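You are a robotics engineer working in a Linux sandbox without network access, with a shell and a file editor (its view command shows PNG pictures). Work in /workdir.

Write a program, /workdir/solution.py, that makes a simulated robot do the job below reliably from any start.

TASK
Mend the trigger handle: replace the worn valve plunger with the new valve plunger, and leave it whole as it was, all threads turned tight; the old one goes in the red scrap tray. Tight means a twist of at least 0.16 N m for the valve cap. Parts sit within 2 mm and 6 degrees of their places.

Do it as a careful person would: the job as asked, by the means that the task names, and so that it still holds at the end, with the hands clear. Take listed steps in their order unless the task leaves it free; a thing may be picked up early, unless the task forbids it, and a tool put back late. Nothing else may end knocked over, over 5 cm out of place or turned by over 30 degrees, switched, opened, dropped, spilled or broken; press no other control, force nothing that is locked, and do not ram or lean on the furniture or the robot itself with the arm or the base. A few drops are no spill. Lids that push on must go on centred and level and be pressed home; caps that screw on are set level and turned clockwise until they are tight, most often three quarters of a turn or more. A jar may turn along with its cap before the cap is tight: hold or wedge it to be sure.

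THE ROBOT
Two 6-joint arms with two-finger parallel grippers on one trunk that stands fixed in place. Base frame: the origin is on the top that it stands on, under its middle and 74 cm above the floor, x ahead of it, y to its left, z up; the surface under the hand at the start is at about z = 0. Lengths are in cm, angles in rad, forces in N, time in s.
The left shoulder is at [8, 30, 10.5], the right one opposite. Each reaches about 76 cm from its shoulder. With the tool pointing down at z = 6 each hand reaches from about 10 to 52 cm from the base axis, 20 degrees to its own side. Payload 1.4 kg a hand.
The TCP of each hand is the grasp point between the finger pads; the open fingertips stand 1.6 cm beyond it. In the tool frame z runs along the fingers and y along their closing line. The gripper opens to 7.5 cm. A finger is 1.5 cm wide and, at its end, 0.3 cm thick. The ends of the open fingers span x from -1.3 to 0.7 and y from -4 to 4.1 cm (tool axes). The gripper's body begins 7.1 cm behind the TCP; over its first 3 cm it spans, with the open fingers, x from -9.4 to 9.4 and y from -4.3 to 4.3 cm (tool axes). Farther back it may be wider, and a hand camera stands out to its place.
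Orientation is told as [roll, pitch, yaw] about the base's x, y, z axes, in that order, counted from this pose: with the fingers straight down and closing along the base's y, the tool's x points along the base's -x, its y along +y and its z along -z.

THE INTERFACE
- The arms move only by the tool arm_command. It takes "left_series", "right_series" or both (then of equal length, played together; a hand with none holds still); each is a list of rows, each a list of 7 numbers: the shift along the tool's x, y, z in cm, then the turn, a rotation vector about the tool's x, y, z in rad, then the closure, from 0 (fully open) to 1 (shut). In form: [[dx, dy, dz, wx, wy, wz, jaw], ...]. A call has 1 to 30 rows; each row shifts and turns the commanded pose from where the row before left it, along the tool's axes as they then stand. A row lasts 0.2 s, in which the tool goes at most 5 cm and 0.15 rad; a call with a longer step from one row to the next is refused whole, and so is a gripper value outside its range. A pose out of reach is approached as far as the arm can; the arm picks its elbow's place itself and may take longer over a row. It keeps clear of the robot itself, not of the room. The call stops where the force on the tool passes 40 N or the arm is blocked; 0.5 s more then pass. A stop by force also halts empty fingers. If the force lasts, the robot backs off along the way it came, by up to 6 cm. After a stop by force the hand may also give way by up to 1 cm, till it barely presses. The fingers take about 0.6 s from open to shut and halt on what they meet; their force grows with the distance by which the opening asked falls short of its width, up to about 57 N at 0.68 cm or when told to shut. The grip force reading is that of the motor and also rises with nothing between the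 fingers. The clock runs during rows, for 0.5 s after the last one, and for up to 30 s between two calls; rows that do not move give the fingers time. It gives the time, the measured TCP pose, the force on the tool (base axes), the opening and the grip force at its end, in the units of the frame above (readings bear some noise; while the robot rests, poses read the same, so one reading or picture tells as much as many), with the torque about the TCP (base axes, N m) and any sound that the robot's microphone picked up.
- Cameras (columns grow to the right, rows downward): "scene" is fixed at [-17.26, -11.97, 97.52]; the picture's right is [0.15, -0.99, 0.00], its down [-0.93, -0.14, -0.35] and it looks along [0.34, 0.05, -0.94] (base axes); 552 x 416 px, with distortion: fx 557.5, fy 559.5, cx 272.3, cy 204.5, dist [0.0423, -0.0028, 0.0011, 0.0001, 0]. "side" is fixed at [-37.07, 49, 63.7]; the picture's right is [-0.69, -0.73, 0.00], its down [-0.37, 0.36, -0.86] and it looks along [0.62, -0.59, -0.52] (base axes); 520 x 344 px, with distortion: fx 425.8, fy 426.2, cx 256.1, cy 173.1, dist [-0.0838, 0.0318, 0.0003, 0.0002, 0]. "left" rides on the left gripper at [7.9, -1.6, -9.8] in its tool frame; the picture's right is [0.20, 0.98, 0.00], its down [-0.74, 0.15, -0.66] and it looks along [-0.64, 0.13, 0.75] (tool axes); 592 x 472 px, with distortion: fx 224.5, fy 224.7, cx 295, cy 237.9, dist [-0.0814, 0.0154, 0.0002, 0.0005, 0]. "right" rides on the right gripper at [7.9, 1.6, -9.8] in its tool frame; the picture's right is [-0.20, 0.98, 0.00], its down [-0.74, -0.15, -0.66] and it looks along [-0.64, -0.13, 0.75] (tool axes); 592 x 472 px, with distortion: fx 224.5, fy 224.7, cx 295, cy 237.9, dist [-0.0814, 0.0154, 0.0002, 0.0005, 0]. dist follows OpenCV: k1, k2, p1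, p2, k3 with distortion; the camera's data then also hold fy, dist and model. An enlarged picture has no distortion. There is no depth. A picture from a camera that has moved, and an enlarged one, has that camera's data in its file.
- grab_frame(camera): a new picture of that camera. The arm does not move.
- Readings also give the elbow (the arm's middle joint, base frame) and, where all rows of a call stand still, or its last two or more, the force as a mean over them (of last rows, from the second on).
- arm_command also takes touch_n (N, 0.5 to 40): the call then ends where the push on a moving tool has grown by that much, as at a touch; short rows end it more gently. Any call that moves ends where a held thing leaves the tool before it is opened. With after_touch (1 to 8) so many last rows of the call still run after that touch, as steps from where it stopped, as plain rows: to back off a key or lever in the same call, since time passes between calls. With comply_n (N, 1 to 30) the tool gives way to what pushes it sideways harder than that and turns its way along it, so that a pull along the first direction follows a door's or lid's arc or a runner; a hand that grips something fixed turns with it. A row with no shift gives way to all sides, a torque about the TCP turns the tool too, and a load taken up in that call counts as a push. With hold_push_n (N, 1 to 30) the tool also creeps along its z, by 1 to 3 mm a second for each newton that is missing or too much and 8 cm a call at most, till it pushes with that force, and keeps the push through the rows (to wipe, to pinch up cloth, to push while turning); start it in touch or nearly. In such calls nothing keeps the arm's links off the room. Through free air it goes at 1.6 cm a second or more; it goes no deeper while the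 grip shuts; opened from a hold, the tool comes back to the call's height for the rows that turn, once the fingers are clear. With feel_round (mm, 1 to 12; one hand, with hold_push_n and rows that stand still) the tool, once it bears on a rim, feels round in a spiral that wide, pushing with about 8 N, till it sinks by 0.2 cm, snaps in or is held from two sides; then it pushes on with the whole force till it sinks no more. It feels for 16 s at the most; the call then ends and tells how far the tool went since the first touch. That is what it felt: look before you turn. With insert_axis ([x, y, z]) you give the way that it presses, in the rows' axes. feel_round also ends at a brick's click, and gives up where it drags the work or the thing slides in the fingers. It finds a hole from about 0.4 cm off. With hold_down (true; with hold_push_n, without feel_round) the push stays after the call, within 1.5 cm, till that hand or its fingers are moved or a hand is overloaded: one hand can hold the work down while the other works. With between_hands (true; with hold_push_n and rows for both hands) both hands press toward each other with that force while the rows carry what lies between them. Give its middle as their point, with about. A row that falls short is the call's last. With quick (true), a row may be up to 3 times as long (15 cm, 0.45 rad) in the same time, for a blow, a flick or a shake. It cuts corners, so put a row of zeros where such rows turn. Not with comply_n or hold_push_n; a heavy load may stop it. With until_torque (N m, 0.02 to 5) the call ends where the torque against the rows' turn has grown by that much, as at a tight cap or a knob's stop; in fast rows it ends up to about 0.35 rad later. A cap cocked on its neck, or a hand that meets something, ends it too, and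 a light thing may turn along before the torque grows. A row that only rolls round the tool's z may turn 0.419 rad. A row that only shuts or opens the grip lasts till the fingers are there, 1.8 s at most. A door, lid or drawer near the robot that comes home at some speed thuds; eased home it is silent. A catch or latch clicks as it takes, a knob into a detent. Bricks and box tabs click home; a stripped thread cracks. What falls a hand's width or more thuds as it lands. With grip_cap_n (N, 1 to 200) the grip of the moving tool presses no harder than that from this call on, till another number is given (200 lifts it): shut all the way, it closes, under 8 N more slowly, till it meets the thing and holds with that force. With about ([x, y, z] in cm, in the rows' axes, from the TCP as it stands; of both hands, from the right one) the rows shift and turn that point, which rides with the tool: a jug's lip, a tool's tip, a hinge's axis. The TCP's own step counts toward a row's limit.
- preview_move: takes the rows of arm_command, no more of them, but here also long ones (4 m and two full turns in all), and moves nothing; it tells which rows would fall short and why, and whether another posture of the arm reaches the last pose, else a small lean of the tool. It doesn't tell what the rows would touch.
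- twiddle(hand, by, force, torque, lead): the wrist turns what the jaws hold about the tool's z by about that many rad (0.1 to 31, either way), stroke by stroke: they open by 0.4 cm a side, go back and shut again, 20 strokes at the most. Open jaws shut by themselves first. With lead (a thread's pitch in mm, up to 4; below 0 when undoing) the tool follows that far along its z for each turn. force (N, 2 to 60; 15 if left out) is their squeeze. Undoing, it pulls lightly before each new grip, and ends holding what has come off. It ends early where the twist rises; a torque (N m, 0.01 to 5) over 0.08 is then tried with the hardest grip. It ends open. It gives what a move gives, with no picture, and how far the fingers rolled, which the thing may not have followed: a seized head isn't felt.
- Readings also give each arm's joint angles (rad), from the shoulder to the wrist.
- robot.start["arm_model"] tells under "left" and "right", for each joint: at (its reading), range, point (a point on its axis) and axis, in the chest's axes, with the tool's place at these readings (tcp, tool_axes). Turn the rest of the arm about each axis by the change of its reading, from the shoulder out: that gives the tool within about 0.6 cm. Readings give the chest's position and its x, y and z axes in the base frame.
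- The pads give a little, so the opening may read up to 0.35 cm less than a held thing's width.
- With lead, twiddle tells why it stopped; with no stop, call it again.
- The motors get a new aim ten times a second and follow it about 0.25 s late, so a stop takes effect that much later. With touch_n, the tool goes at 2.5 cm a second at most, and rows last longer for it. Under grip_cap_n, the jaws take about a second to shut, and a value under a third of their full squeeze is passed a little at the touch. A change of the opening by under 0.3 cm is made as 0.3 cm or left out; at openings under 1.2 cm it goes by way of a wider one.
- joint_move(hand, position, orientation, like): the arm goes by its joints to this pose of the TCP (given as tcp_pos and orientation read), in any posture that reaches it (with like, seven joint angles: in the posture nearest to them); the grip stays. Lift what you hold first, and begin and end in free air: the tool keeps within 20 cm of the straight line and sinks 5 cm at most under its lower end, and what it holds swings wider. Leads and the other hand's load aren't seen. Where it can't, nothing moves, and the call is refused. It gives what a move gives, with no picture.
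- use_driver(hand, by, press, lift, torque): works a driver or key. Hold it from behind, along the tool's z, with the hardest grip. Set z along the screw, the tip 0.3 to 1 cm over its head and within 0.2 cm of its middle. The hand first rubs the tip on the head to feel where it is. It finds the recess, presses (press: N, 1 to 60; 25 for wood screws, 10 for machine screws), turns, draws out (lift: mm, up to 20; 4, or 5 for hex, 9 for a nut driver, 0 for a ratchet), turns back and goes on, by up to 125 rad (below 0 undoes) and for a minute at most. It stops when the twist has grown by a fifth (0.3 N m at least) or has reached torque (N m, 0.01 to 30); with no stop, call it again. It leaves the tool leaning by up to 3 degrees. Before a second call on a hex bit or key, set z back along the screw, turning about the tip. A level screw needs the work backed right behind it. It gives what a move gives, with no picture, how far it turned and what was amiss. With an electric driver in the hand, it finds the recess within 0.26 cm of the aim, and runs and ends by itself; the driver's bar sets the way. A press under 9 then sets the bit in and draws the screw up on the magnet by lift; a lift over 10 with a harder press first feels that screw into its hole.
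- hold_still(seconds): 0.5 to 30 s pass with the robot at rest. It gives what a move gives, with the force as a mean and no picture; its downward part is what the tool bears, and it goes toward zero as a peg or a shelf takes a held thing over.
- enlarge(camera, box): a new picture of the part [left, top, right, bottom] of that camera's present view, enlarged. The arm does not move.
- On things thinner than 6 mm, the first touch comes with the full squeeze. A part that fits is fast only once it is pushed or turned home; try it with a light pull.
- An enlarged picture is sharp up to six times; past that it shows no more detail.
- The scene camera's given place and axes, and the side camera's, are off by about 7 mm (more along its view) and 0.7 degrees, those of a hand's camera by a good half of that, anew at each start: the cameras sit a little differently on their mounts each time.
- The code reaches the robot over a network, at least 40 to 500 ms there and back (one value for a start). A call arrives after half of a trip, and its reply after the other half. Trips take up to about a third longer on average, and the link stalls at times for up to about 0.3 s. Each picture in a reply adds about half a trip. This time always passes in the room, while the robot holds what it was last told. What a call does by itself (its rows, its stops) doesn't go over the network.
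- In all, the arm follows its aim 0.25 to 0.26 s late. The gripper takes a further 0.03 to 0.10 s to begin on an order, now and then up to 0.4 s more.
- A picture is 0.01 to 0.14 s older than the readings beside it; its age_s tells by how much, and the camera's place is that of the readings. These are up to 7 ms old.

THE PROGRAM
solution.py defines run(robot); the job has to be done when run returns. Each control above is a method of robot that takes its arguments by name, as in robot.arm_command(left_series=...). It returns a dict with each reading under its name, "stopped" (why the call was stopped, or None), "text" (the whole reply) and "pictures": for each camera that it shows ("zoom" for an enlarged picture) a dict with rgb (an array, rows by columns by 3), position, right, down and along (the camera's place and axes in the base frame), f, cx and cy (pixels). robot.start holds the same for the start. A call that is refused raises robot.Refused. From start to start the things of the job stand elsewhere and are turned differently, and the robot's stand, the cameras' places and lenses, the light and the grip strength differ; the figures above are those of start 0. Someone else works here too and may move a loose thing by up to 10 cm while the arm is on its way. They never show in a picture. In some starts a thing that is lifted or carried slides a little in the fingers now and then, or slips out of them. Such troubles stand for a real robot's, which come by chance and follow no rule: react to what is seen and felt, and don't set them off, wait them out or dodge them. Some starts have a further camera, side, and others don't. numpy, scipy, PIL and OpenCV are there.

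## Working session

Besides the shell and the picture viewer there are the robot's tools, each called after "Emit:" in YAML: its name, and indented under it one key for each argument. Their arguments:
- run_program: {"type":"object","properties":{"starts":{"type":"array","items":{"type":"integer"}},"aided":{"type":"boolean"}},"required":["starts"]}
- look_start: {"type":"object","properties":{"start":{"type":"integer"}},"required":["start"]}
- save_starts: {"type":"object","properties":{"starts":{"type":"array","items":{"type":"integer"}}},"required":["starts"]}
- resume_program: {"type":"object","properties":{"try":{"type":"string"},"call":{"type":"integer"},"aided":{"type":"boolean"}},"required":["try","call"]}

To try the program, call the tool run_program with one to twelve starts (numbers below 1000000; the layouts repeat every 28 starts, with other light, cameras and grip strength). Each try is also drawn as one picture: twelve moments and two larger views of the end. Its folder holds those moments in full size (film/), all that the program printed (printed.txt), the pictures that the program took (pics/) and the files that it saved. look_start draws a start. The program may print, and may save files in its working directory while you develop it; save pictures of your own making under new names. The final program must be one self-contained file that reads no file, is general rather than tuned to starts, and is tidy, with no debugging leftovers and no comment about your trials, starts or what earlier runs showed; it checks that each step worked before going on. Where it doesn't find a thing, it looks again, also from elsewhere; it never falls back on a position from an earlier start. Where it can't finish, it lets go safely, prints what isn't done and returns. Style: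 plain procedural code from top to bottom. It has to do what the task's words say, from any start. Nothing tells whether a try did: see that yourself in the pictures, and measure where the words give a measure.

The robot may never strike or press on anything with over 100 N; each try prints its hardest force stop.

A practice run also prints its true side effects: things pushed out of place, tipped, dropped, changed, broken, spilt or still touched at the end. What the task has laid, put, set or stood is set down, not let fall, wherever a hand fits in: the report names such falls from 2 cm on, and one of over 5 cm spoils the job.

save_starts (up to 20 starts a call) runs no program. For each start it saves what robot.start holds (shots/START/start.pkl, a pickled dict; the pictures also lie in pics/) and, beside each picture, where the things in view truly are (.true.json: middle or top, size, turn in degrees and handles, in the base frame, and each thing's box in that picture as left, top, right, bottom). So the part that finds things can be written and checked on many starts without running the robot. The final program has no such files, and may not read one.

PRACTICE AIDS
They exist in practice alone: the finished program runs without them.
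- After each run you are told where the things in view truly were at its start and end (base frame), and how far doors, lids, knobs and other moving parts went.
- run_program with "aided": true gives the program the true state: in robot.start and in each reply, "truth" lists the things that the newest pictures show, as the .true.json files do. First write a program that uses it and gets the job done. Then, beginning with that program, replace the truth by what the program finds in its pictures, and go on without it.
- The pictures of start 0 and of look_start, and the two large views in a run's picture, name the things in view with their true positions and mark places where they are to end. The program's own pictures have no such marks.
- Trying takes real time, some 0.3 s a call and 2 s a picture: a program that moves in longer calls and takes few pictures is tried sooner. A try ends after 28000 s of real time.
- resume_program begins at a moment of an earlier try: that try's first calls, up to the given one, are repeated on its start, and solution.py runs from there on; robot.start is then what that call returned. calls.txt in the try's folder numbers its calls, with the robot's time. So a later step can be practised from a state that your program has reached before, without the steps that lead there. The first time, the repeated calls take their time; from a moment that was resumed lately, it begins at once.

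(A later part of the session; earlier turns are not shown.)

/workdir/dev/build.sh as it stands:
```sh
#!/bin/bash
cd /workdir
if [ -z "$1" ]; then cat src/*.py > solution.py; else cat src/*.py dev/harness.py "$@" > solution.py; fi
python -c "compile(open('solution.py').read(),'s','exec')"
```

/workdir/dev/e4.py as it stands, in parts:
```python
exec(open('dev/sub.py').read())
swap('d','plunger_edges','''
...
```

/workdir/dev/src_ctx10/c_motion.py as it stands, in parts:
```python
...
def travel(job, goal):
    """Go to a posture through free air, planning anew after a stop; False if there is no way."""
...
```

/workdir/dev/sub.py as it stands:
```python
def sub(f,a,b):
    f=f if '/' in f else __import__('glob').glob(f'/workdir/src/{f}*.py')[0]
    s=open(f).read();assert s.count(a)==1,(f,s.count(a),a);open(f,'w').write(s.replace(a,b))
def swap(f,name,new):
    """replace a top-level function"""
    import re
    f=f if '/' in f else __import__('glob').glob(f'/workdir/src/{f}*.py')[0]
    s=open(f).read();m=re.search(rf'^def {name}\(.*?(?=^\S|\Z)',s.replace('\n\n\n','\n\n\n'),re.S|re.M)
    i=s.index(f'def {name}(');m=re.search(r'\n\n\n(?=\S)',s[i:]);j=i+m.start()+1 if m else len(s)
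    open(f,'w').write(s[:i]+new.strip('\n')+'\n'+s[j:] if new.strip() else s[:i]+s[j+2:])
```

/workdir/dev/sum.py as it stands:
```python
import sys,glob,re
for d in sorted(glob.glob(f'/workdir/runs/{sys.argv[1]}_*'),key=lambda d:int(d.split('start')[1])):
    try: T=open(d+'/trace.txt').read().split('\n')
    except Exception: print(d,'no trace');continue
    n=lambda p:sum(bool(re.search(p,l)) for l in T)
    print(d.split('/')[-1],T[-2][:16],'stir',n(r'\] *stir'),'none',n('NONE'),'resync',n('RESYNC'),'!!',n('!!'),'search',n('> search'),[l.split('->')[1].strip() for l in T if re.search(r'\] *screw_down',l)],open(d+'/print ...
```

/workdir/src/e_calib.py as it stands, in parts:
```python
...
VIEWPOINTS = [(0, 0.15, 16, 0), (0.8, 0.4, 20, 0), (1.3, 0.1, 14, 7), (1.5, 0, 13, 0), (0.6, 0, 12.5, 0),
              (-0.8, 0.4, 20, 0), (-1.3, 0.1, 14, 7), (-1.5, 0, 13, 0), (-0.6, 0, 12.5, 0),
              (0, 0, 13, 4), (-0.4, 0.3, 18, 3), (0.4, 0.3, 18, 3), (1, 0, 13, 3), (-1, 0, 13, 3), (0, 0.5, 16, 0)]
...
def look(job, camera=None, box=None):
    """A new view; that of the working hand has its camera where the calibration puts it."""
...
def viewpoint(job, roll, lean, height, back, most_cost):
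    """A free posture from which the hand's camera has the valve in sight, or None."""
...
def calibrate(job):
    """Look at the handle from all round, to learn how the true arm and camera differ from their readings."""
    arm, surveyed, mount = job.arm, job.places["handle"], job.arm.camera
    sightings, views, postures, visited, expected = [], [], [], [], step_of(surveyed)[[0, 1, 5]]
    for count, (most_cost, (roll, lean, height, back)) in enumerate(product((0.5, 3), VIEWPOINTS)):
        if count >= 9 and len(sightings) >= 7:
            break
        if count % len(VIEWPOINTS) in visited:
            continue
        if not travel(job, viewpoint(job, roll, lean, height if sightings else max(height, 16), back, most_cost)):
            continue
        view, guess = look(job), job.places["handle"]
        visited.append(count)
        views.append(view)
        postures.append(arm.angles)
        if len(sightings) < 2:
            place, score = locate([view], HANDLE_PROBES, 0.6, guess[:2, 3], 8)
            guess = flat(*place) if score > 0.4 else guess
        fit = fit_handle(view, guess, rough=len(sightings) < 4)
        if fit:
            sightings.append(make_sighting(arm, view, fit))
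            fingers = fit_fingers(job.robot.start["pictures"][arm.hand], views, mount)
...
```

```bash
cd /workdir && cat src/b_survey.py src/d_edges.py
```

```text
# ---------------------------------------------------------------- finding the big things

def probes(*groups):
    """Rows of x, y, z, colour, weight: where a thing shows a colour, or (weight below 0) does not."""
    return np.vstack([np.c_[points, np.tile([colour, weight / len(points)], (len(points), 1))]
                      for points, colour, weight in groups])


def on_leaflet(places):
    """Points on the leaflet's leaning face, from (across, share of its height)."""
    places = np.asarray(places, float)
    return np.c_[places[:, 0], 15.1 * places[:, 1] - 9.65, 26.5 * places[:, 1]]


HANDLE_PROBES = probes(
    ([[0, 0, 8.2]], YELLOW, 2), (lattice([-0.7, 0.7], [-0.7, 0.7], [8.2]), YELLOW, 2),
    (lattice([-3, 3], [-3, 3], [8.2]), YELLOW, -1), (lattice(np.arange(-10.5, -2.9, 1.5), [0], [5]), ORANGE, 4),
    (lattice([-16, -9, -5, 2, 9, 11], [-2.2, 2.2], [0.8]), WHITE, 2), (lattice([-13.5, 6.1], [-1, 1], [5.6]), DARK, 1),
    (lattice([-15, -8, 0, 9], [-5, 5], [0]), GREEN, 1), (lattice([-15, -8, 0, 9], [-6, 6], [0]), WHITE, -3))
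TRAY_PROBES = probes(
    ([[0, 0, 1.5]], RED, 1), (lattice([-6, -3, 0, 3, 6], [-4, 0, 4], [2]), RED, 6),
    (lattice([-8.5, 8.5], [-3, 0, 3], [2]), RED, -2), (lattice([-5, 0, 5], [-6.5, 6.5], [2]), RED, -2))
LEAFLET_FACE = on_leaflet(lattice(np.linspace(-20, 20, 9), [0.04, 0.4, 0.8, 0.96]))
LEAFLET_PRINT = on_leaflet([[-19, 0.11], [-17, 0.1], [-4, 0.59], [-2, 0.56], [8.5, 0.57], [10.5, 0.54], [-2, 0.28]])
LEAFLET_PROBES = probes(
    (on_leaflet([[0, 0.4]]), GREEN, -0.1), (LEAFLET_FACE, WHITE, 5), (LEAFLET_FACE, GREEN, -8),
    (LEAFLET_PRINT, ORANGE, 4), (LEAFLET_PRINT, WHITE, -5),
    (lattice(np.linspace(-20, 20, 9), [-10.7, -13], [0]), GREEN, 3),
    (lattice(np.linspace(-20, 20, 9), [-10.7], [0]), WHITE, -2),
    (on_leaflet(lattice([-22, 22], [0.05, 0.2, 0.35, 0.5])), GREEN, 2))


def agreement(views, marks, places):
    """How well the views bear out a thing at each place (x, y, yaw): about 1 for each view that shows it whole."""
    cos, sin = np.cos(places[:, 2:]), np.sin(places[:, 2:])
    points = np.stack([places[:, :1] + cos * marks[:, 0] - sin * marks[:, 1],
                       places[:, 1:2] + sin * marks[:, 0] + cos * marks[:, 1], 0 * cos + marks[:, 2]], -1)
    total = np.zeros(len(places))
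    for view in views:
        local = carry(inverse(view.pose), points)
        row, column, seen = pixel_index(view, to_pixels(view, local))
        seen &= local[..., 2] < view.robot[row, column]
        total += (colour_maps(view)[row, column, marks[:, 3].astype(int)] * seen) @ marks[:, 4]
    return total / np.abs(marks[marks[:, 4] > 0, 4]).sum()


def locate(views, marks, pitch, middle=(30, 0), reach=80):
    """The place (x, y, yaw) that fits the views best, and its score. The first mark must lie over the origin."""
    spots = lattice(np.arange(-reach, reach, pitch), np.arange(-reach, reach, pitch), [0]) + [*middle, 0]
    if marks[0, 4] > 0:
        spots = spots[agreement(views, marks[:1], spots) > 0.3]
    else:
        spots = spots[spots[:, 0] > 0]
    if not len(spots):
        return None, 0
    places = np.vstack([spots + [0, 0, yaw] for yaw in np.arange(0, 2 * np.pi, np.pi / 12)])
    scores = np.concatenate([agreement(views, marks, part) for part in np.array_split(places, len(places) // 3000 + 1)])
    best, best_score = None, 0
    for place in places[np.argsort(-scores)[:25]]:
        for scale in (0.6, 0.4, 0.2):
            near = place + lattice(*[np.arange(-2, 3)] * 3) * scale * [pitch, pitch, 0.2]
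            scores = agreement(views, marks, near)
            place = near[scores >= scores.max() - 0.01].mean(0)
        if scores.max() > best_score:
            best, best_score = place, scores.max()
    return best, best_score

# ---------------------------------------------------------------- fitting a thing's edges to a picture

SEAM = 0.95     # the height of the dark line round the cap
RINGS = (0.39, 0.77, 0.745), (1.38, 1.76, 0.745), (3.63, 4.14, 0.46)        # a plunger's rings: low, high, radius

# Mixes of red, green and blue that are higher inside an edge than outside it.
PALE, DIM, BRIGHT, RUSTY, GOLDEN, BLUISH, UNGREEN = range(7)
MIXES = np.array([[1, -0.6, 1], [-0.6, -0.6, -0.6], [0.6, 0.6, 0.6], [1.2, -1, -0.4], [0.8, 0.3, -1.1],
                  [-0.5, -0.7, 1.2], [1.4, -1.9, 0.5]], np.float32)


def line_edge(start, end, outward, count, mix):
    """Edge points as rows of place, direction, outward side and colour mix."""
    start, end = np.array(start, float), np.array(end, float)
    places = start + (np.arange(count)[:, None] + 0.5) / count * (end - start)
    return np.c_[places, np.tile([*unit(end - start), *outward, mix], (count, 1))]


def spokes_at(angles):
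    return np.c_[np.cos(angles), np.sin(angles), 0 * angles]


def arc_edge(centre, radius, count, mix, middle=0.0, half=np.pi, outward=None):
    spokes = spokes_at(middle + half * (2 * (np.arange(count) + 0.5) / count - 1))
    sides = spokes if outward is None else np.tile(outward, (count, 1))
    return np.c_[np.array(centre) + radius * spokes, np.cross(UP, spokes), sides, np.full(count, mix)]


def finger_edges(eye):
    """The outlines of the two open fingers in the tool frame, as the hand's camera has them."""
    far = [0.8, 3.79, 1.6], [1, 4.16, -1.68], [1.08, 5.03, -4], [-1.02, 3.75, 1.03], [-4.65, 3.75, -3.93]
    near = [0.78, 3.88, 1.6], [0.95, 4.36, -1.63], [1.09, 5.23, -4], [-1.16, 3.75, 1.03], [-3.75, 3.75, -3.93]
    edges = []
    for corners, side in ((far, -np.sign(eye[1])), (near, np.sign(eye[1]))):
        tip, knuckle, root, heel, back = np.array(corners) * [1, side, 1]
        edges += [line_edge(tip + 0.08 * (knuckle - tip), knuckle, [0, side, 0], 14, DIM),
                  line_edge(knuckle, root, [0, side, 0], 24, DIM), line_edge(heel, back, [0, -side, 0], 30, DIM)]
    return np.vstack(edges)


def handle_edges(eye):
    """The edges of the clamped handle that an eye at this place in its frame can see."""
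    edges = []
    for side, end in ((-1, -17.84), (1, 12.16)):
        edges.append(line_edge([-16.8, 3 * side, 0.72], [11.2, 3 * side, 0.72], [0, side, 0], 60, PALE))
        edges.append(line_edge([end, -2, 0.72], [end, 2, 0.72], [side, 0, 0], 14, PALE))
        for x in CLAMPS:
            z = 5.41 if side * (eye[0] - x) > 0.8 else 5.81
            edges.append(line_edge([x + 0.8 * side, -2.2, z], [x + 0.8 * side, 2.2, z], [side, 0, 0], 18, DIM))
            z = 5.41 if side * eye[1] > 2.4 else 5.81
            edges.append(line_edge([x - 0.6, 2.41 * side, z], [x + 0.6, 2.41 * side, z], [0, side, 0], 7, DIM))
            if abs(eye[0] - x) < eye[2]:
                edges.append(arc_edge([x, 1.71 * side, 6], 0.4, 14, BRIGHT))
        angle = np.arctan2(eye[2] - 4.6, eye[1]) + side * np.arccos(1.36 / np.hypot(eye[1], eye[2] - 4.6))
        outward = np.array([0, np.cos(angle), np.sin(angle)])
        edges.append(line_edge([-11, 0, 4.6] + 1.36 * outward, [-2.2, 0, 4.6] + 1.36 * outward, outward, 24, RUSTY))
    edges.append(arc_edge([0, 0, 9.13], 1.45, 30, GOLDEN, np.arctan2(-eye[1], -eye[0]), np.pi / 2))
    edges = np.vstack(edges)
    rays = unit(eye - edges[:, :3])
    x, y, z = np.moveaxis(edges[:, None, :3] + rays[:, None] * np.arange(0.3, 16, 0.3)[:, None], 2, 0)
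    level, mix, off_axis = edges[:, 2:3], edges[:, 9:], np.hypot(y, z - 4.5)
    hidden = (x > -12.2) & (x < -1.5) & (off_axis < 1.6) & (mix != RUSTY)
    hidden |= (level < 1) & (x > -17) & (x < 12.8) & (off_axis < np.where((x > -14.3) & (x < 4.9), 1.15, 0.8))
    hidden |= (level < 1) & (x > -10) & (x < 0) & (np.abs(y) < 1) & (z > 1) & (z < 4)
    hidden |= (np.abs(x) < 1.9) & (np.abs(y) < 1.9) & (z > 1) & (z < 6.1)
    hidden |= (np.hypot(x, y) < 1.7) & (z > 5) & (z < 9.4) & (mix != GOLDEN)
    clamp = (np.abs(x[..., None] - CLAMPS).min(-1) < 0.95) & (np.abs(y) < 2.55) & (z < 6.1)
    hidden |= clamp & (mix != DIM) & (mix != BRIGHT) | clamp & (level < 1)
    return edges[~hidden.any(1)]


def ring_edges(eye, mix):
    """The edges of a plunger's sealing rings. Like the other parts, it stands on its origin."""
    toward = np.arctan2(eye[1], eye[0])
    return np.vstack([arc_edge(z * UP, radius, count, mix, toward, half, outward)
                      for low, high, radius in RINGS
                      for z, count, half, outward in ((low, 20, 1.25, -UP), (high, 14, 0.8, UP))])


def plunger_edges(eye, ring, metal):
    """The edges of the shoulder, the top and the rings."""
    return np.vstack([arc_edge(2.14 * UP, 0.74, 36, metal, np.arctan2(eye[1], eye[0]), 2.1),
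                      arc_edge(4.4 * UP, 0.46, 30, metal), ring_edges(eye, ring)])


def spring_edges(eye):
    """The two sides of the spring's wire, wherever no other coil stands next to them."""
    turns = np.arange(129) / 16
    heights = np.interp(turns, [0, 1, 7, 8], [0.06, 0.24, 2.36, 2.54])
    corners = 0.615 * spokes_at(2 * np.pi * turns) + np.outer(heights, UP)
    places = np.linspace(corners[:-1], corners[1:], 9, axis=1)[:, 1::2].reshape(-1, 3)
    along = np.repeat(unit(np.diff(corners, axis=0)), 4, 0)
    across = unit(np.cross(along, places - eye))
    half = 0.085 * np.maximum(np.abs((across * np.cross(along, UP)).sum(1)), np.abs(across[:, 2]))
    edges = np.vstack([np.c_[places + side * half[:, None] * across, along, side * across, [UNGREEN] * len(half)][::2]
                       for side in (-1, 1)])
    rays = unit(edges[:, :3] + 0.02 * edges[:, 6:9] - eye)
    return edges[(np.square(places - eye).sum(1) - np.square(rays @ (places - eye).T) > half ** 2).all(1)]


def cap_edges(eye):
    """The cap's lobed foot, its sides, and the chamfer round its top."""
    toward, angles = np.arctan2(eye[1], eye[0]), np.arange(144) * np.pi / 72
    rim = (1.46 + 0.04 * np.cos(12 * angles))[:, None] * spokes_at(angles)
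    along = unit(np.roll(rim, -1, 0) - np.roll(rim, 1, 0))
    foot = np.c_[rim + 0.11 * UP, along, np.cross(along, UP), [GOLDEN] * len(rim)]
    aside = wrap(np.arctan2(eye[1] - rim[:, 1], eye[0] - rim[:, 0]) - toward)
    return np.vstack([foot[np.abs(wrap(angles - toward)) < 1.1], arc_edge(3.08 * UP, 1.455, 40, BRIGHT, toward, 1),
                      arc_edge(3.2 * UP, 1.33, 24, DIM, toward, 1),
                      arc_edge(3.2 * UP, 1.372, 36, GOLDEN, toward + np.pi, 1),
                      *(line_edge(side + UP, side + 2.6 * UP, unit(side), 12, GOLDEN)
                        for side in rim[[aside.argmin(), aside.argmax()]])])


def outline_edges(eye, drums, ends, mix):
    """The outline, from any side, of drums (low, high, radius) on one axis, with their two ends (height, radius)."""
    toward, edges = np.arctan2(eye[1], eye[0]), []
    for low, high, radius in drums:
        half = np.arccos(min(radius / np.hypot(eye[0], eye[1]), 1))
        edges += [line_edge(radius * side + low * UP, radius * side + high * UP, side, 20, mix)
                  for side in spokes_at(toward + np.array([-half, half]))]
    for (z, radius), way in zip(ends, (-1, 1)):
        edges.append(arc_edge(z * UP, radius, 16, mix, toward + np.pi * (way * (eye[2] - z) > 0), 1.1, way * UP))
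    return np.vstack(edges)


def standing_edges(name, eye):
    if name == "cap":
        return cap_edges(eye)
    if name == "spring":
        return spring_edges(eye)
    return plunger_edges(eye, *((BLUISH, GOLDEN) if name == "new plunger" else (BRIGHT, RUSTY)))


def fallen_edges(name, eye):
    """A part's outline, and what tells its foot from its top: the cap's seam or the plunger's rings."""
    if name == "spring":
        return outline_edges(eye, [(0.1, 2.5, 0.67)], [(0.03, 0.6), (2.57, 0.6)], UNGREEN)
    if name == "cap":
        seam = [arc_edge((SEAM + 0.03 * way) * UP, 1.47, 24, DIM, np.arctan2(eye[1], eye[0]), 1, way * UP)
                for way in (-1, 1)]
        return np.vstack([outline_edges(eye, [(0.15, 3, 1.48)], [(0.03, 1.42), (3.18, 1.38)], GOLDEN), *seam])
    return np.vstack([outline_edges(eye, [(0.25, 2.1, 0.74), (2.5, 4.3, 0.42)], [(0, 0.58), (4.5, 0.33)], UNGREEN),
                      ring_edges(eye, BLUISH if name == "new plunger" else BRIGHT)])


def behind_fingers(view, points):
    """Which points, given in the camera's frame, the fingers of its own hand hide."""
    camera, gap = view.grip
    x, y, z = np.moveaxis(carry(camera, points[:, None] * np.arange(0.6, 1, 0.008)[:, None]), 2, 0)
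    rise, beside = 1.7 - z, np.abs(y) - gap / 2
    return ((rise > 0) & (beside > 0) & (beside < 0.4 + 0.2 * rise) & (x < 1) & (x > -0.8 - 0.7 * rise)).any(1)


def edge_pixels(view, pose, edges):
    """Pixels of edge points of a thing at a pose, their outward normals, and whether they can be seen."""
    into = inverse(view.pose) @ pose
    local = carry(into, edges[:, :3])
    pixels = to_pixels(view, local)
    along, outward = (to_pixels(view, carry(into, edges[:, :3] + 0.02 * edges[:, i:i + 3])) - pixels for i in (3, 6))
    normals = along[:, ::-1] * [-1, 1] / (np.linalg.norm(along, axis=1)[:, None] + 1e-9)
    row, column, seen = pixel_index(view, pixels)
    if view.robot is not None:
        seen &= local[:, 2] < view.robot[row, column]
    if view.grip is not None:
        seen &= ~behind_fingers(view, local)
    return pixels, normals * np.sign((normals * outward).sum(1))[:, None], seen


def sample_mix(image, pixels, edges):
    """Each edge point's colour mix at its pixels (point, sample, xy)."""
    pixels = pixels.astype(np.float32)
    colours = cv2.remap(image, pixels[..., 0], pixels[..., 1], cv2.INTER_LINEAR, borderMode=cv2.BORDER_REPLICATE)
    return (colours * MIXES[edges[:, 9].astype(int), None]).sum(2)


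def smoothed(view, blur):
    """The picture blurred, and brought to a common brightness by the bench's green."""
    green = colour_maps(view)[..., GREEN] > 0.5
    gain = np.clip(120 / np.median(view.rgb[..., 1][green]), 0.7, 1.6) if green.mean() > 0.05 else 1
    return cv2.GaussianBlur(view.rgb.astype(np.float32) * np.float32(gain), (0, 0), blur)


def find_edges(image, pixels, normals, edges, width, grain):
    """How far along its normal each edge point's strongest nearby edge lies, and whether it has one."""
    offsets = np.arange(-width - 1.5, width + 1.6, 0.5) * grain
    across = pixels[:, None] + normals[:, None] * offsets[:, None]
    aside = grain * normals[:, None, ::-1] * [-1, 1]
    profile = sum(sample_mix(image, across + i * aside, edges) for i in (-1, 0, 1)) / 3
    drop, offsets = profile[:, :-4] - profile[:, 4:], offsets[2:-2]
    peaks = (drop[:, 1:-1] >= drop[:, :-2]) & (drop[:, 1:-1] >= drop[:, 2:]) & (drop[:, 1:-1] > 12)
    peak = 1 + (peaks * drop[:, 1:-1] * np.exp(-0.5 * (offsets[1:-1] / grain / width) ** 2)).argmax(1)
    before, top, after = (drop[np.arange(len(peak)), peak + i] for i in (-1, 0, 1))
    fraction = 0.25 * grain * (after - before) / np.maximum(2 * top - before - after, 1e-3)
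    return offsets[peak] + np.clip(fraction, -grain, grain), peaks.any(1)


def fit_edges(view, image, model, pose, prior, spread, widths, grain=1.0):
    """Move a thing from a pose till its edges lie on the picture's, held toward a prior pose by the six spreads.

    The result has the pose, its covariance, and how many of the visible edge points fit.
    """
    for width in widths:
        edges = model(carry(inverse(pose), view.pose[:3, 3]))
        pixels, normals, seen = edge_pixels(view, pose, edges)
        misses, found = find_edges(image, pixels, normals, edges, width, grain)
        targets, found = pixels + normals * misses[:, None], found & seen
        kinds, bleed = np.eye(len(MIXES))[edges[found, 9].astype(int)], np.zeros(len(MIXES))

        def residuals(trial):
            off = ((project(view, carry(trial, edges[found, :3])) - targets[found]) * normals[found]).sum(1)
            return np.r_[off / grain / 0.5 + kinds @ bleed, step_of(inverse(prior) @ trial) / spread]

        # Blur lets one colour bleed into the other, which shifts all edges of a mix alike.
        for _ in range(5):
            now = residuals(pose)
            slopes = np.array([residuals(pose @ nudge(step)) - now for step in 1e-3 * np.eye(6)]).T / 1e-3
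            slopes = np.c_[slopes, np.vstack([kinds, np.zeros((6, len(MIXES)))])]
            trust = np.r_[1 / (1 + (now[:-6] / max(0.7, width / 2.5)) ** 2), np.ones(6)]
            weight = slopes.T @ (slopes * trust[:, None]) + np.diag(np.r_[np.zeros(6), np.full(len(MIXES), 4)])
            step = -np.linalg.solve(weight, slopes.T @ (trust * now) + np.r_[np.zeros(6), 4 * bleed])
            pose, bleed = pose @ nudge(step), bleed + step[6:]
    fitting = int((np.abs(residuals(pose)[:-6]) < 1.3).sum())
    return SimpleNamespace(pose=pose, doubt=np.linalg.inv(weight)[:6, :6], fitting=fitting,
                           share=fitting / max(seen.sum(), 10))


def scatter_edges(view, model, guess, spread, blurs):
    """Poses near a guess whose edges lie on the picture's, found by scattering ever more finely; the best first."""
    edges = model(carry(inverse(guess), view.pose[:3, 3]))
    _, normals, seen = edge_pixels(view, guess, edges)
    keep = np.flatnonzero(seen)[::1 + seen.sum() // 160]
    if len(keep) < 10:
        return [guess]
    edges, normals, middle = edges[keep], normals[keep, None], edges[keep, :3].mean(0)
    random, steps, into = np.random.default_rng(0), np.zeros((40, 6)), inverse(view.pose) @ guess
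    for level, blur in enumerate(blurs):
        steps = np.vstack([steps, np.repeat(steps, 50, 0) + random.normal(size=(2000, 6)) * spread * 0.5 ** level])
        turns = Rotation.from_rotvec(steps[:, 3:]).as_matrix()
        points = ((edges[:, :3] - middle) @ turns.transpose(0, 2, 1)).transpose(1, 0, 2) + middle + steps[:, :3]
        pixels, image = to_pixels(view, carry(into, points)), smoothed(view, 0.7 * blur)
        drops = sample_mix(image, pixels - blur * normals, edges) - sample_mix(image, pixels + blur * normals, edges)
        scores = np.tanh(drops / 60).sum(0) - 0.5 * np.square(steps / (1.5 * spread)).sum(1)
        steps = steps[np.argsort(-scores)[:40]]
    return [guess @ frame(middle) @ nudge(step) @ frame(-middle) for step in steps[[0, 3, 10, 25, 39]]]


def fit_handle(view, guess, rough):
    """The handle's pose in a hand's view, or None."""
    image, spread = smoothed(view, 0.6), np.array([3, 3, 3, 0.15, 0.15, 0.3])
    fits = [] if rough else [fit_edges(view, image, handle_edges, guess, guess, spread, (4, 3, 2, 1.5))]
    if rough or fits[0].share < 0.75:
        scatter = np.array([0.8, 0.8, 1, 0.05, 0.05, 0.05]) * (1 if rough else 0.4)
        for trial in scatter_edges(view, handle_edges, guess, scatter, (7, 5, 3.5, 2.5, 2) if rough else (4, 3, 2)):
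            fits.append(fit_edges(view, image, handle_edges, trial, guess, spread, (4, 3, 2, 1.5)))
    best = max(fits, key=lambda fit: fit.fitting)
    return best if best.share > 0.62 and best.fitting > 80 else None


def mistaken(view, name, pose):
    """Whether a plunger at a pose is the other one: only the new one has blue rings."""
    eye = carry(inverse(pose), view.pose[:3, 3])
    spokes = spokes_at(np.arctan2(eye[1], eye[0]) + np.linspace(-0.8, 0.8, 9))
    points = np.vstack([radius * spokes + (low + high) / 2 * UP for low, high, radius in RINGS])
    row, column, _ = pixel_index(view, project(view, carry(pose, points)))
    blue = colour_maps(view)[row, column, BLUE].mean() > 0.3
    return PARTS[name] is PLUNGER and blue != (name == "new plunger")


def fit_part(view, name, guess, spread):
    """A standing part's pose in an enlarged view, near a guess, or None."""
    model, looks, image, fits = partial(standing_edges, name), PARTS[name].looks, smoothed(view, 1.0), []
    spread = np.array([*spread, 0.01 + np.ptp(looks[:2]) / 2])
    for roll in looks:
        rolled = guess @ flat(0, 0, roll)
        for trial in scatter_edges(view, model, rolled, spread, (10, 6, 4, 2.5, 2))[:1 + 4 // len(looks)]:
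            fits.append(fit_edges(view, image, model, trial, rolled, spread, (4, 3, 2), 1.3))
    best = max(fits, key=lambda fit: fit.fitting)
    rolled = guess[:3, :3].T @ best.pose[:3, :3]
    best.pose = best.pose @ flat(0, 0, np.arctan2(rolled[0, 1] - rolled[1, 0], rolled[0, 0] + rolled[1, 1]))
    good = best.share > PARTS[name].shows and best.fitting > 28
    return best if good and not mistaken(view, name, best.pose) else None


def fit_fallen(view, name, spot):
    """The pose of a part that lies on its side near a spot, or None."""
    model, part, image, fits = partial(fallen_edges, name), PARTS[name], smoothed(view, 1.0), []
    spread = np.array([0.15, 0.6, 0.6, 0.2, 0.02, 0.01])
    for yaw in np.arange(16) * np.pi / 8:
        guess = flat(*spot[:2], yaw) @ frame([-part.height / 2, 0, part.radius], turn([0, np.pi / 2, 0]))
        trial = scatter_edges(view, model, guess, spread, (16, 10, 6, 3))[0]
        fits.append(fit_edges(view, image, model, trial, trial, spread, (6, 4, 3), 1.5))
    best = max(fits, key=lambda fit: fit.fitting)
    good = best.share > max(part.shows, 0.4) and best.fitting > 25
    return best if good and not mistaken(view, name, best.pose) else None
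```

```bash
cd /workdir && python - <<'EOF'
exec(open('dev/sub.py').read())
sub('e','''    for count, (most_cost, (roll, lean, height, back)) in enumerate(product((0.5, 3), VIEWPOINTS)):
        if count >= 9 and len(sightings) >= 7:
            break
        if count % len(VIEWPOINTS) in visited:
            continue
        if not travel(job, viewpoint(job, roll, lean, height if sightings else max(height, 16), back, most_cost)):
            continue
        view, guess = look(job), job.places["handle"]
        visited.append(count)
''','''    for count, (most_cost, station) in enumerate(product((0.5, 3), VIEWPOINTS)):
        if count >= 9 and len(sightings) >= 7:
            break
        roll, lean, height, back = station
        height = height if sightings else max(height, 16)
        if station in visited or not travel(job, viewpoint(job, roll, lean, height, back, most_cost)):
            continue
        view, guess = look(job), job.places["handle"]
        visited.append(station)
''')
EOF
dev/build.sh dev/none.py && awk 'length>120' src/*.py
```

```text
(no output)
```

Emit:
run_program:
  starts: [1244,1295,1519,1524,1553,1584,1614,1629]

```text
start 1244: the program ran to its end; ended at 878 s after 482 calls; force stops 0; side effects: none; picture: runs/036_start1244/film.png
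truly, at the start (base frame, cm): new valve plunger middle [8.0, -12.4, 2.3], turned 45.0 degrees; valve cap middle [39.2, -24.4, 7.6], turned 135.0 degrees; red scrap tray top [67.5, -37.4, 0.4], turned 108.0 degrees; leaflet middle [30.3, -47.5, 13.3], turned 121.0 degrees; spares board middle [24.4, -6.0, 0.8], turned 135.0 degrees; red scrap tray middle [67.5, -37.4, 1.5], turned 108.0 degrees
truly, at the end (base frame, cm): new valve plunger middle [39.3, -24.4, 6.3], turned -95.0 degrees; valve spring middle [39.3, -24.4, 7.5], turned 127.0 degrees; valve cap middle [39.2, -24.4, 7.6], turned 176.0 degrees; worn valve plunger middle [63.8, -35.2, 1.1], turned 55.0 degrees; red scrap tray top [67.5, -37.4, 0.4], turned 108.0 degrees; leaflet middle [31.1, -48.6, 13.3], turned 122.0 degrees; spares board middle [24.4, -6.0, 0.8], turned 135.0 degrees; red scrap tray middle [67.5, -37.4, 1.5], turned 108.0 degrees

start 1295: the program ran to its end; ended at 596 s after 320 calls; force stops 0; side effects: none; picture: runs/036_start1295/film.png
truly, at the start (base frame, cm): new valve plunger middle [16.8, 0.3, 2.3], turned 95.0 degrees; valve cap middle [39.2, -24.4, 7.6], turned 135.0 degrees; red scrap tray top [58.3, -47.6, 0.4], turned 108.0 degrees; leaflet middle [25.2, -53.6, 13.3], turned 140.0 degrees; red scrap tray middle [58.3, -47.6, 1.5], turned 108.0 degrees; spares board middle [24.4, -6.0, 0.8], turned 135.0 degrees
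truly, at the end (base frame, cm): new valve plunger middle [39.3, -24.4, 6.2], turned 30.0 degrees; valve spring middle [39.2, -24.4, 7.5], turned 144.0 degrees; valve cap middle [39.2, -24.4, 7.6], turned 175.0 degrees; worn valve plunger middle [56.1, -48.9, 2.7], turned 123.0 degrees; red scrap tray top [58.3, -47.6, 0.4], turned 108.0 degrees; spares board middle [24.4, -6.0, 0.8], turned 135.0 degrees; leaflet middle [25.2, -53.6, 13.3], turned 140.0 degrees; red scrap tray middle [58.3, -47.6, 1.5], turned 108.0 degrees

start 1519: the program ran to its end; ended at 477 s after 237 calls; force stops 0; side effects: none; picture: runs/036_start1519/film.png
truly, at the start (base frame, cm): new valve plunger middle [16.8, 0.3, 2.3], turned 95.0 degrees; valve cap middle [39.2, -24.4, 7.6], turned 135.0 degrees; red scrap tray top [58.3, -47.6, 0.4], turned 108.0 degrees; leaflet middle [25.2, -53.6, 13.3], turned 140.0 degrees; red scrap tray middle [58.3, -47.6, 1.5], turned 108.0 degrees; spares board middle [24.4, -6.0, 0.8], turned 135.0 degrees
truly, at the end (base frame, cm): new valve plunger middle [39.3, -24.4, 6.3], turned 29.0 degrees; valve spring middle [18.7, -28.9, 0.7], turned 131.0 degrees; valve cap middle [32.1, -30.2, 1.6], turned 125.0 degrees; worn valve plunger middle [56.7, -45.6, 1.1], turned -151.0 degrees; red scrap tray top [58.3, -47.6, 0.4], turned 108.0 degrees; spares board middle [24.4, -6.0, 0.8], turned 135.0 degrees; leaflet middle [25.2, -53.6, 13.3], turned 140.0 degrees; plain trigger housing middle [-19.7, -11.3, 2.3], turned 134.0 degrees
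Stopped: the spring has fallen where the hand cannot pick it up. Not done: put the spring back; screw the cap on tight.

start 1524: the program ran to its end; ended at 721 s after 406 calls; force stops 0; side effects: none; picture: runs/036_start1524/film.png
truly, at the start (base frame, cm): new valve plunger middle [8.0, -12.4, 2.3], turned 45.0 degrees; valve cap middle [39.2, -24.4, 7.6], turned 135.0 degrees; red scrap tray top [67.5, -37.4, 0.4], turned 108.0 degrees; leaflet middle [30.1, -47.6, 13.3], turned 122.0 degrees; spares board middle [24.4, -6.0, 0.8], turned 135.0 degrees; red scrap tray middle [67.5, -37.4, 1.5], turned 108.0 degrees
truly, at the end (base frame, cm): new valve plunger middle [39.3, -24.4, 6.3], turned -94.0 degrees; valve spring middle [39.2, -24.5, 7.5], turned 143.0 degrees; valve cap middle [39.2, -24.4, 7.6], turned 36.0 degrees; worn valve plunger middle [63.4, -34.2, 1.1], turned 50.0 degrees; red scrap tray top [67.5, -37.4, 0.4], turned 108.0 degrees; leaflet middle [30.8, -48.5, 13.3], turned 122.0 degrees; spares board middle [24.4, -6.0, 0.8], turned 135.0 degrees; red scrap tray middle [67.5, -37.4, 1.5], turned 108.0 degrees

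start 1553: the program ran to its end; ended at 511 s after 305 calls; force stops 0; side effects: none; picture: runs/036_start1553/film.png
truly, at the start (base frame, cm): new valve plunger middle [45.1, -22.8, 2.3], turned -139.0 degrees; valve cap middle [39.2, -24.4, 7.6], turned 135.0 degrees; red scrap tray top [60.5, -31.2, 0.4], turned 98.0 degrees; red scrap tray middle [60.5, -31.2, 1.5], turned 98.0 degrees; leaflet middle [24.3, -55.1, 13.3], turned 140.0 degrees; spares board middle [24.4, -6.0, 0.8], turned 135.0 degrees
truly, at the end (base frame, cm): new valve plunger middle [39.3, -24.4, 6.3], turned -140.0 degrees; valve spring middle [39.2, -24.4, 7.5], turned 121.0 degrees; valve cap middle [39.2, -24.4, 7.6], turned 175.0 degrees; worn valve plunger middle [57.3, -31.7, 2.3], turned 139.0 degrees; red scrap tray top [60.4, -31.2, 0.4], turned 98.0 degrees; red scrap tray middle [60.4, -31.2, 1.5], turned 98.0 degrees; spares board middle [24.4, -6.0, 0.8], turned 135.0 degrees; leaflet middle [24.3, -55.1, 13.3], turned 140.0 degrees

start 1584: the program ran to its end; ended at 536 s after 299 calls; force stops 0; side effects: none; picture: runs/036_start1584/film.png
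truly, at the start (base frame, cm): new valve plunger middle [11.8, -18.4, 2.3], turned -46.0 degrees; valve cap middle [39.2, -24.4, 7.6], turned 135.0 degrees; red scrap tray top [60.5, -32.8, 0.4], turned 129.0 degrees; leaflet middle [30.6, -49.6, 13.3], turned 128.0 degrees; red scrap tray middle [60.5, -32.8, 1.5], turned 129.0 degrees; spares board middle [24.4, -6.0, 0.8], turned 135.0 degrees
truly, at the end (base frame, cm): new valve plunger middle [39.3, -24.4, 6.3], turned 14.0 degrees; valve spring middle [39.3, -24.4, 7.5], turned 135.0 degrees; valve cap middle [39.2, -24.4, 7.6], turned -151.0 degrees; worn valve plunger middle [58.0, -31.4, 1.1], turned 41.0 degrees; red scrap tray top [60.5, -32.8, 0.4], turned 129.0 degrees; leaflet middle [30.6, -49.6, 13.3], turned 128.0 degrees; red scrap tray middle [60.5, -32.8, 1.5], turned 129.0 degrees; spares board middle [24.4, -6.0, 0.8], turned 135.0 degrees

start 1614: the program ran to its end; ended at 562 s after 316 calls; force stops 0; side effects: none; picture: runs/036_start1614/film.png
truly, at the start (base frame, cm): new valve plunger middle [52.1, 31.3, 2.3], turned -6.0 degrees; valve cap middle [39.2, 24.4, 7.6], turned 45.0 degrees; red scrap tray top [38.4, 4.0, 0.4], turned 59.0 degrees; spares board middle [57.6, 39.2, 0.8], turned 45.0 degrees; leaflet middle [27.3, 52.6, 13.3], turned 30.0 degrees; red scrap tray middle [38.4, 4.0, 1.5], turned 59.0 degrees
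truly, at the end (base frame, cm): new valve plunger middle [39.2, 24.4, 6.3], turned -17.0 degrees; valve spring middle [39.3, 24.4, 7.5], turned 13.0 degrees; valve cap middle [39.2, 24.4, 7.6], turned 86.0 degrees; worn valve plunger middle [38.8, 3.3, 2.7], turned 15.0 degrees; red scrap tray top [38.4, 4.0, 0.4], turned 59.0 degrees; red scrap tray middle [38.4, 4.0, 1.5], turned 59.0 degrees; spares board middle [57.6, 39.2, 0.8], turned 45.0 degrees; leaflet middle [27.3, 52.6, 13.3], turned 30.0 degrees

start 1629: the program ran to its end; ended at 581 s after 299 calls; force stops 0; side effects: none; picture: runs/036_start1629/film.png
truly, at the start (base frame, cm): new valve plunger middle [6.5, 3.6, 2.3], turned 17.0 degrees; valve cap middle [14.5, 20.0, 7.6], turned -90.0 degrees; red scrap tray top [9.2, 50.2, 0.4], turned -125.0 degrees; plain trigger housing middle [46.9, -30.9, 2.3], turned -91.0 degrees; leaflet middle [39.4, 33.0, 13.3], turned -75.0 degrees; returns bench stock tray middle [50.0, -31.0, 2.3], turned -89.0 degrees; plain trigger housing middle [53.1, -30.8, 2.3], turned -86.0 degrees; spares board middle [12.0, -3.5, 0.8], turned -90.0 degrees; red scrap tray middle [9.2, 50.2, 1.5], turned -125.0 degrees
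truly, at the end (base frame, cm): new valve plunger middle [14.5, 20.0, 6.3], turned -125.0 degrees; valve spring middle [14.5, 20.0, 7.5], turned -93.0 degrees; valve cap middle [14.5, 20.0, 7.6], turned -38.0 degrees; worn valve plunger middle [9.4, 50.2, 2.7], turned 29.0 degrees; red scrap tray top [9.2, 50.2, 0.4], turned -125.0 degrees; plain trigger housing middle [46.9, -30.9, 2.3], turned -91.0 degrees; returns bench stock tray middle [50.0, -31.0, 2.3], turned -89.0 degrees; plain trigger housing middle [53.1, -30.8, 2.3], turned -86.0 degrees; spares board middle [12.0, -3.5, 0.8], turned -90.0 degrees; leaflet middle [39.4, 33.0, 13.3], turned -75.0 degrees; red scrap tray middle [9.2, 50.2, 1.5], turned -125.0 degrees
```

```bash
cd /workdir && python dev/sum.py 036; cat dev/tr.sh; grep -n -E '^\[[0-9]+s c[0-9]+\] ?(>|[a-z_]+ .*->|Pick|Stop)' runs/036_start1519/trace.txt | cut -c1-170 | tail -50
```

```text
036_start1244 [878s c482] END stir 0 none 3 resync 0 !! 0 search 1 ['True'] 
036_start1295 [596s c320] END stir 0 none 0 resync 0 !! 0 search 1 ['True'] 
036_start1519 [477s c237] END stir 0 none 19 resync 2 !! 0 search 2 [] Stopped: the spring has fallen where the hand cannot pick it up. Not done: put the spring back; screw the cap on tight.
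036_start1524 [721s c406] END stir 0 none 1 resync 0 !! 0 search 1 ['True'] 
036_start1553 [511s c305] END stir 0 none 0 resync 0 !! 0 search 1 ['True'] 
036_start1584 [536s c299] END stir 0 none 0 resync 0 !! 0 search 1 ['True'] 
036_start1614 [562s c316] END stir 0 none 0 resync 0 !! 0 search 1 ['True'] 
036_start1629 [581s c299] END stir 0 none 2 resync 0 !! 0 search 1 ['True'] 
#!/bin/bash
# brief trace: run from to
grep -v "roll_round\|twist_now\|settle\|travel  -> True\|stands .* True\|sight .* True" runs/$1/trace.txt | awk -v a=${2:-0} -v b=${3:-9999} '{match($0,/c[0-9]+/);c=substr($0,RSTART+1,RLENGTH-1)+0; if(c>=a&&c<=b) print}' | sed 's/slack \[[^]]*\]//; s/  */ /g' | cut -c1-${4:-120}
12:[33s c18] > search new plunger
18:[41s c20] search new plunger -> None 
19:[41s c20] > unscrew 
43:[186s c78] unscrew  -> True 
44:[186s c78] > park cap
52:[208s c91] park cap -> True 
53:[208s c91] > take_from_valve spring
58:[229s c103] take_from_valve spring -> True 
59:[229s c103] > park spring
67:[252s c116] park spring -> True 
68:[252s c116] > take_from_valve worn plunger
73:[266s c123] take_from_valve worn plunger -> True 
74:[266s c123] > scrap worn plunger
78:[291s c139] scrap worn plunger -> True 
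79:[291s c139] > take_from_bench new plunger
88:[318s c154] take_from_bench new plunger -> None 
89:[318s c154] > insert new plunger
94:[354s c179] insert new plunger -> True 
95:[354s c179] > take_from_bench spring
179:[472s c235] Stopped: the spring has fallen where the hand cannot pick it up. Not done: put the spring back; screw the cap on tight.
```

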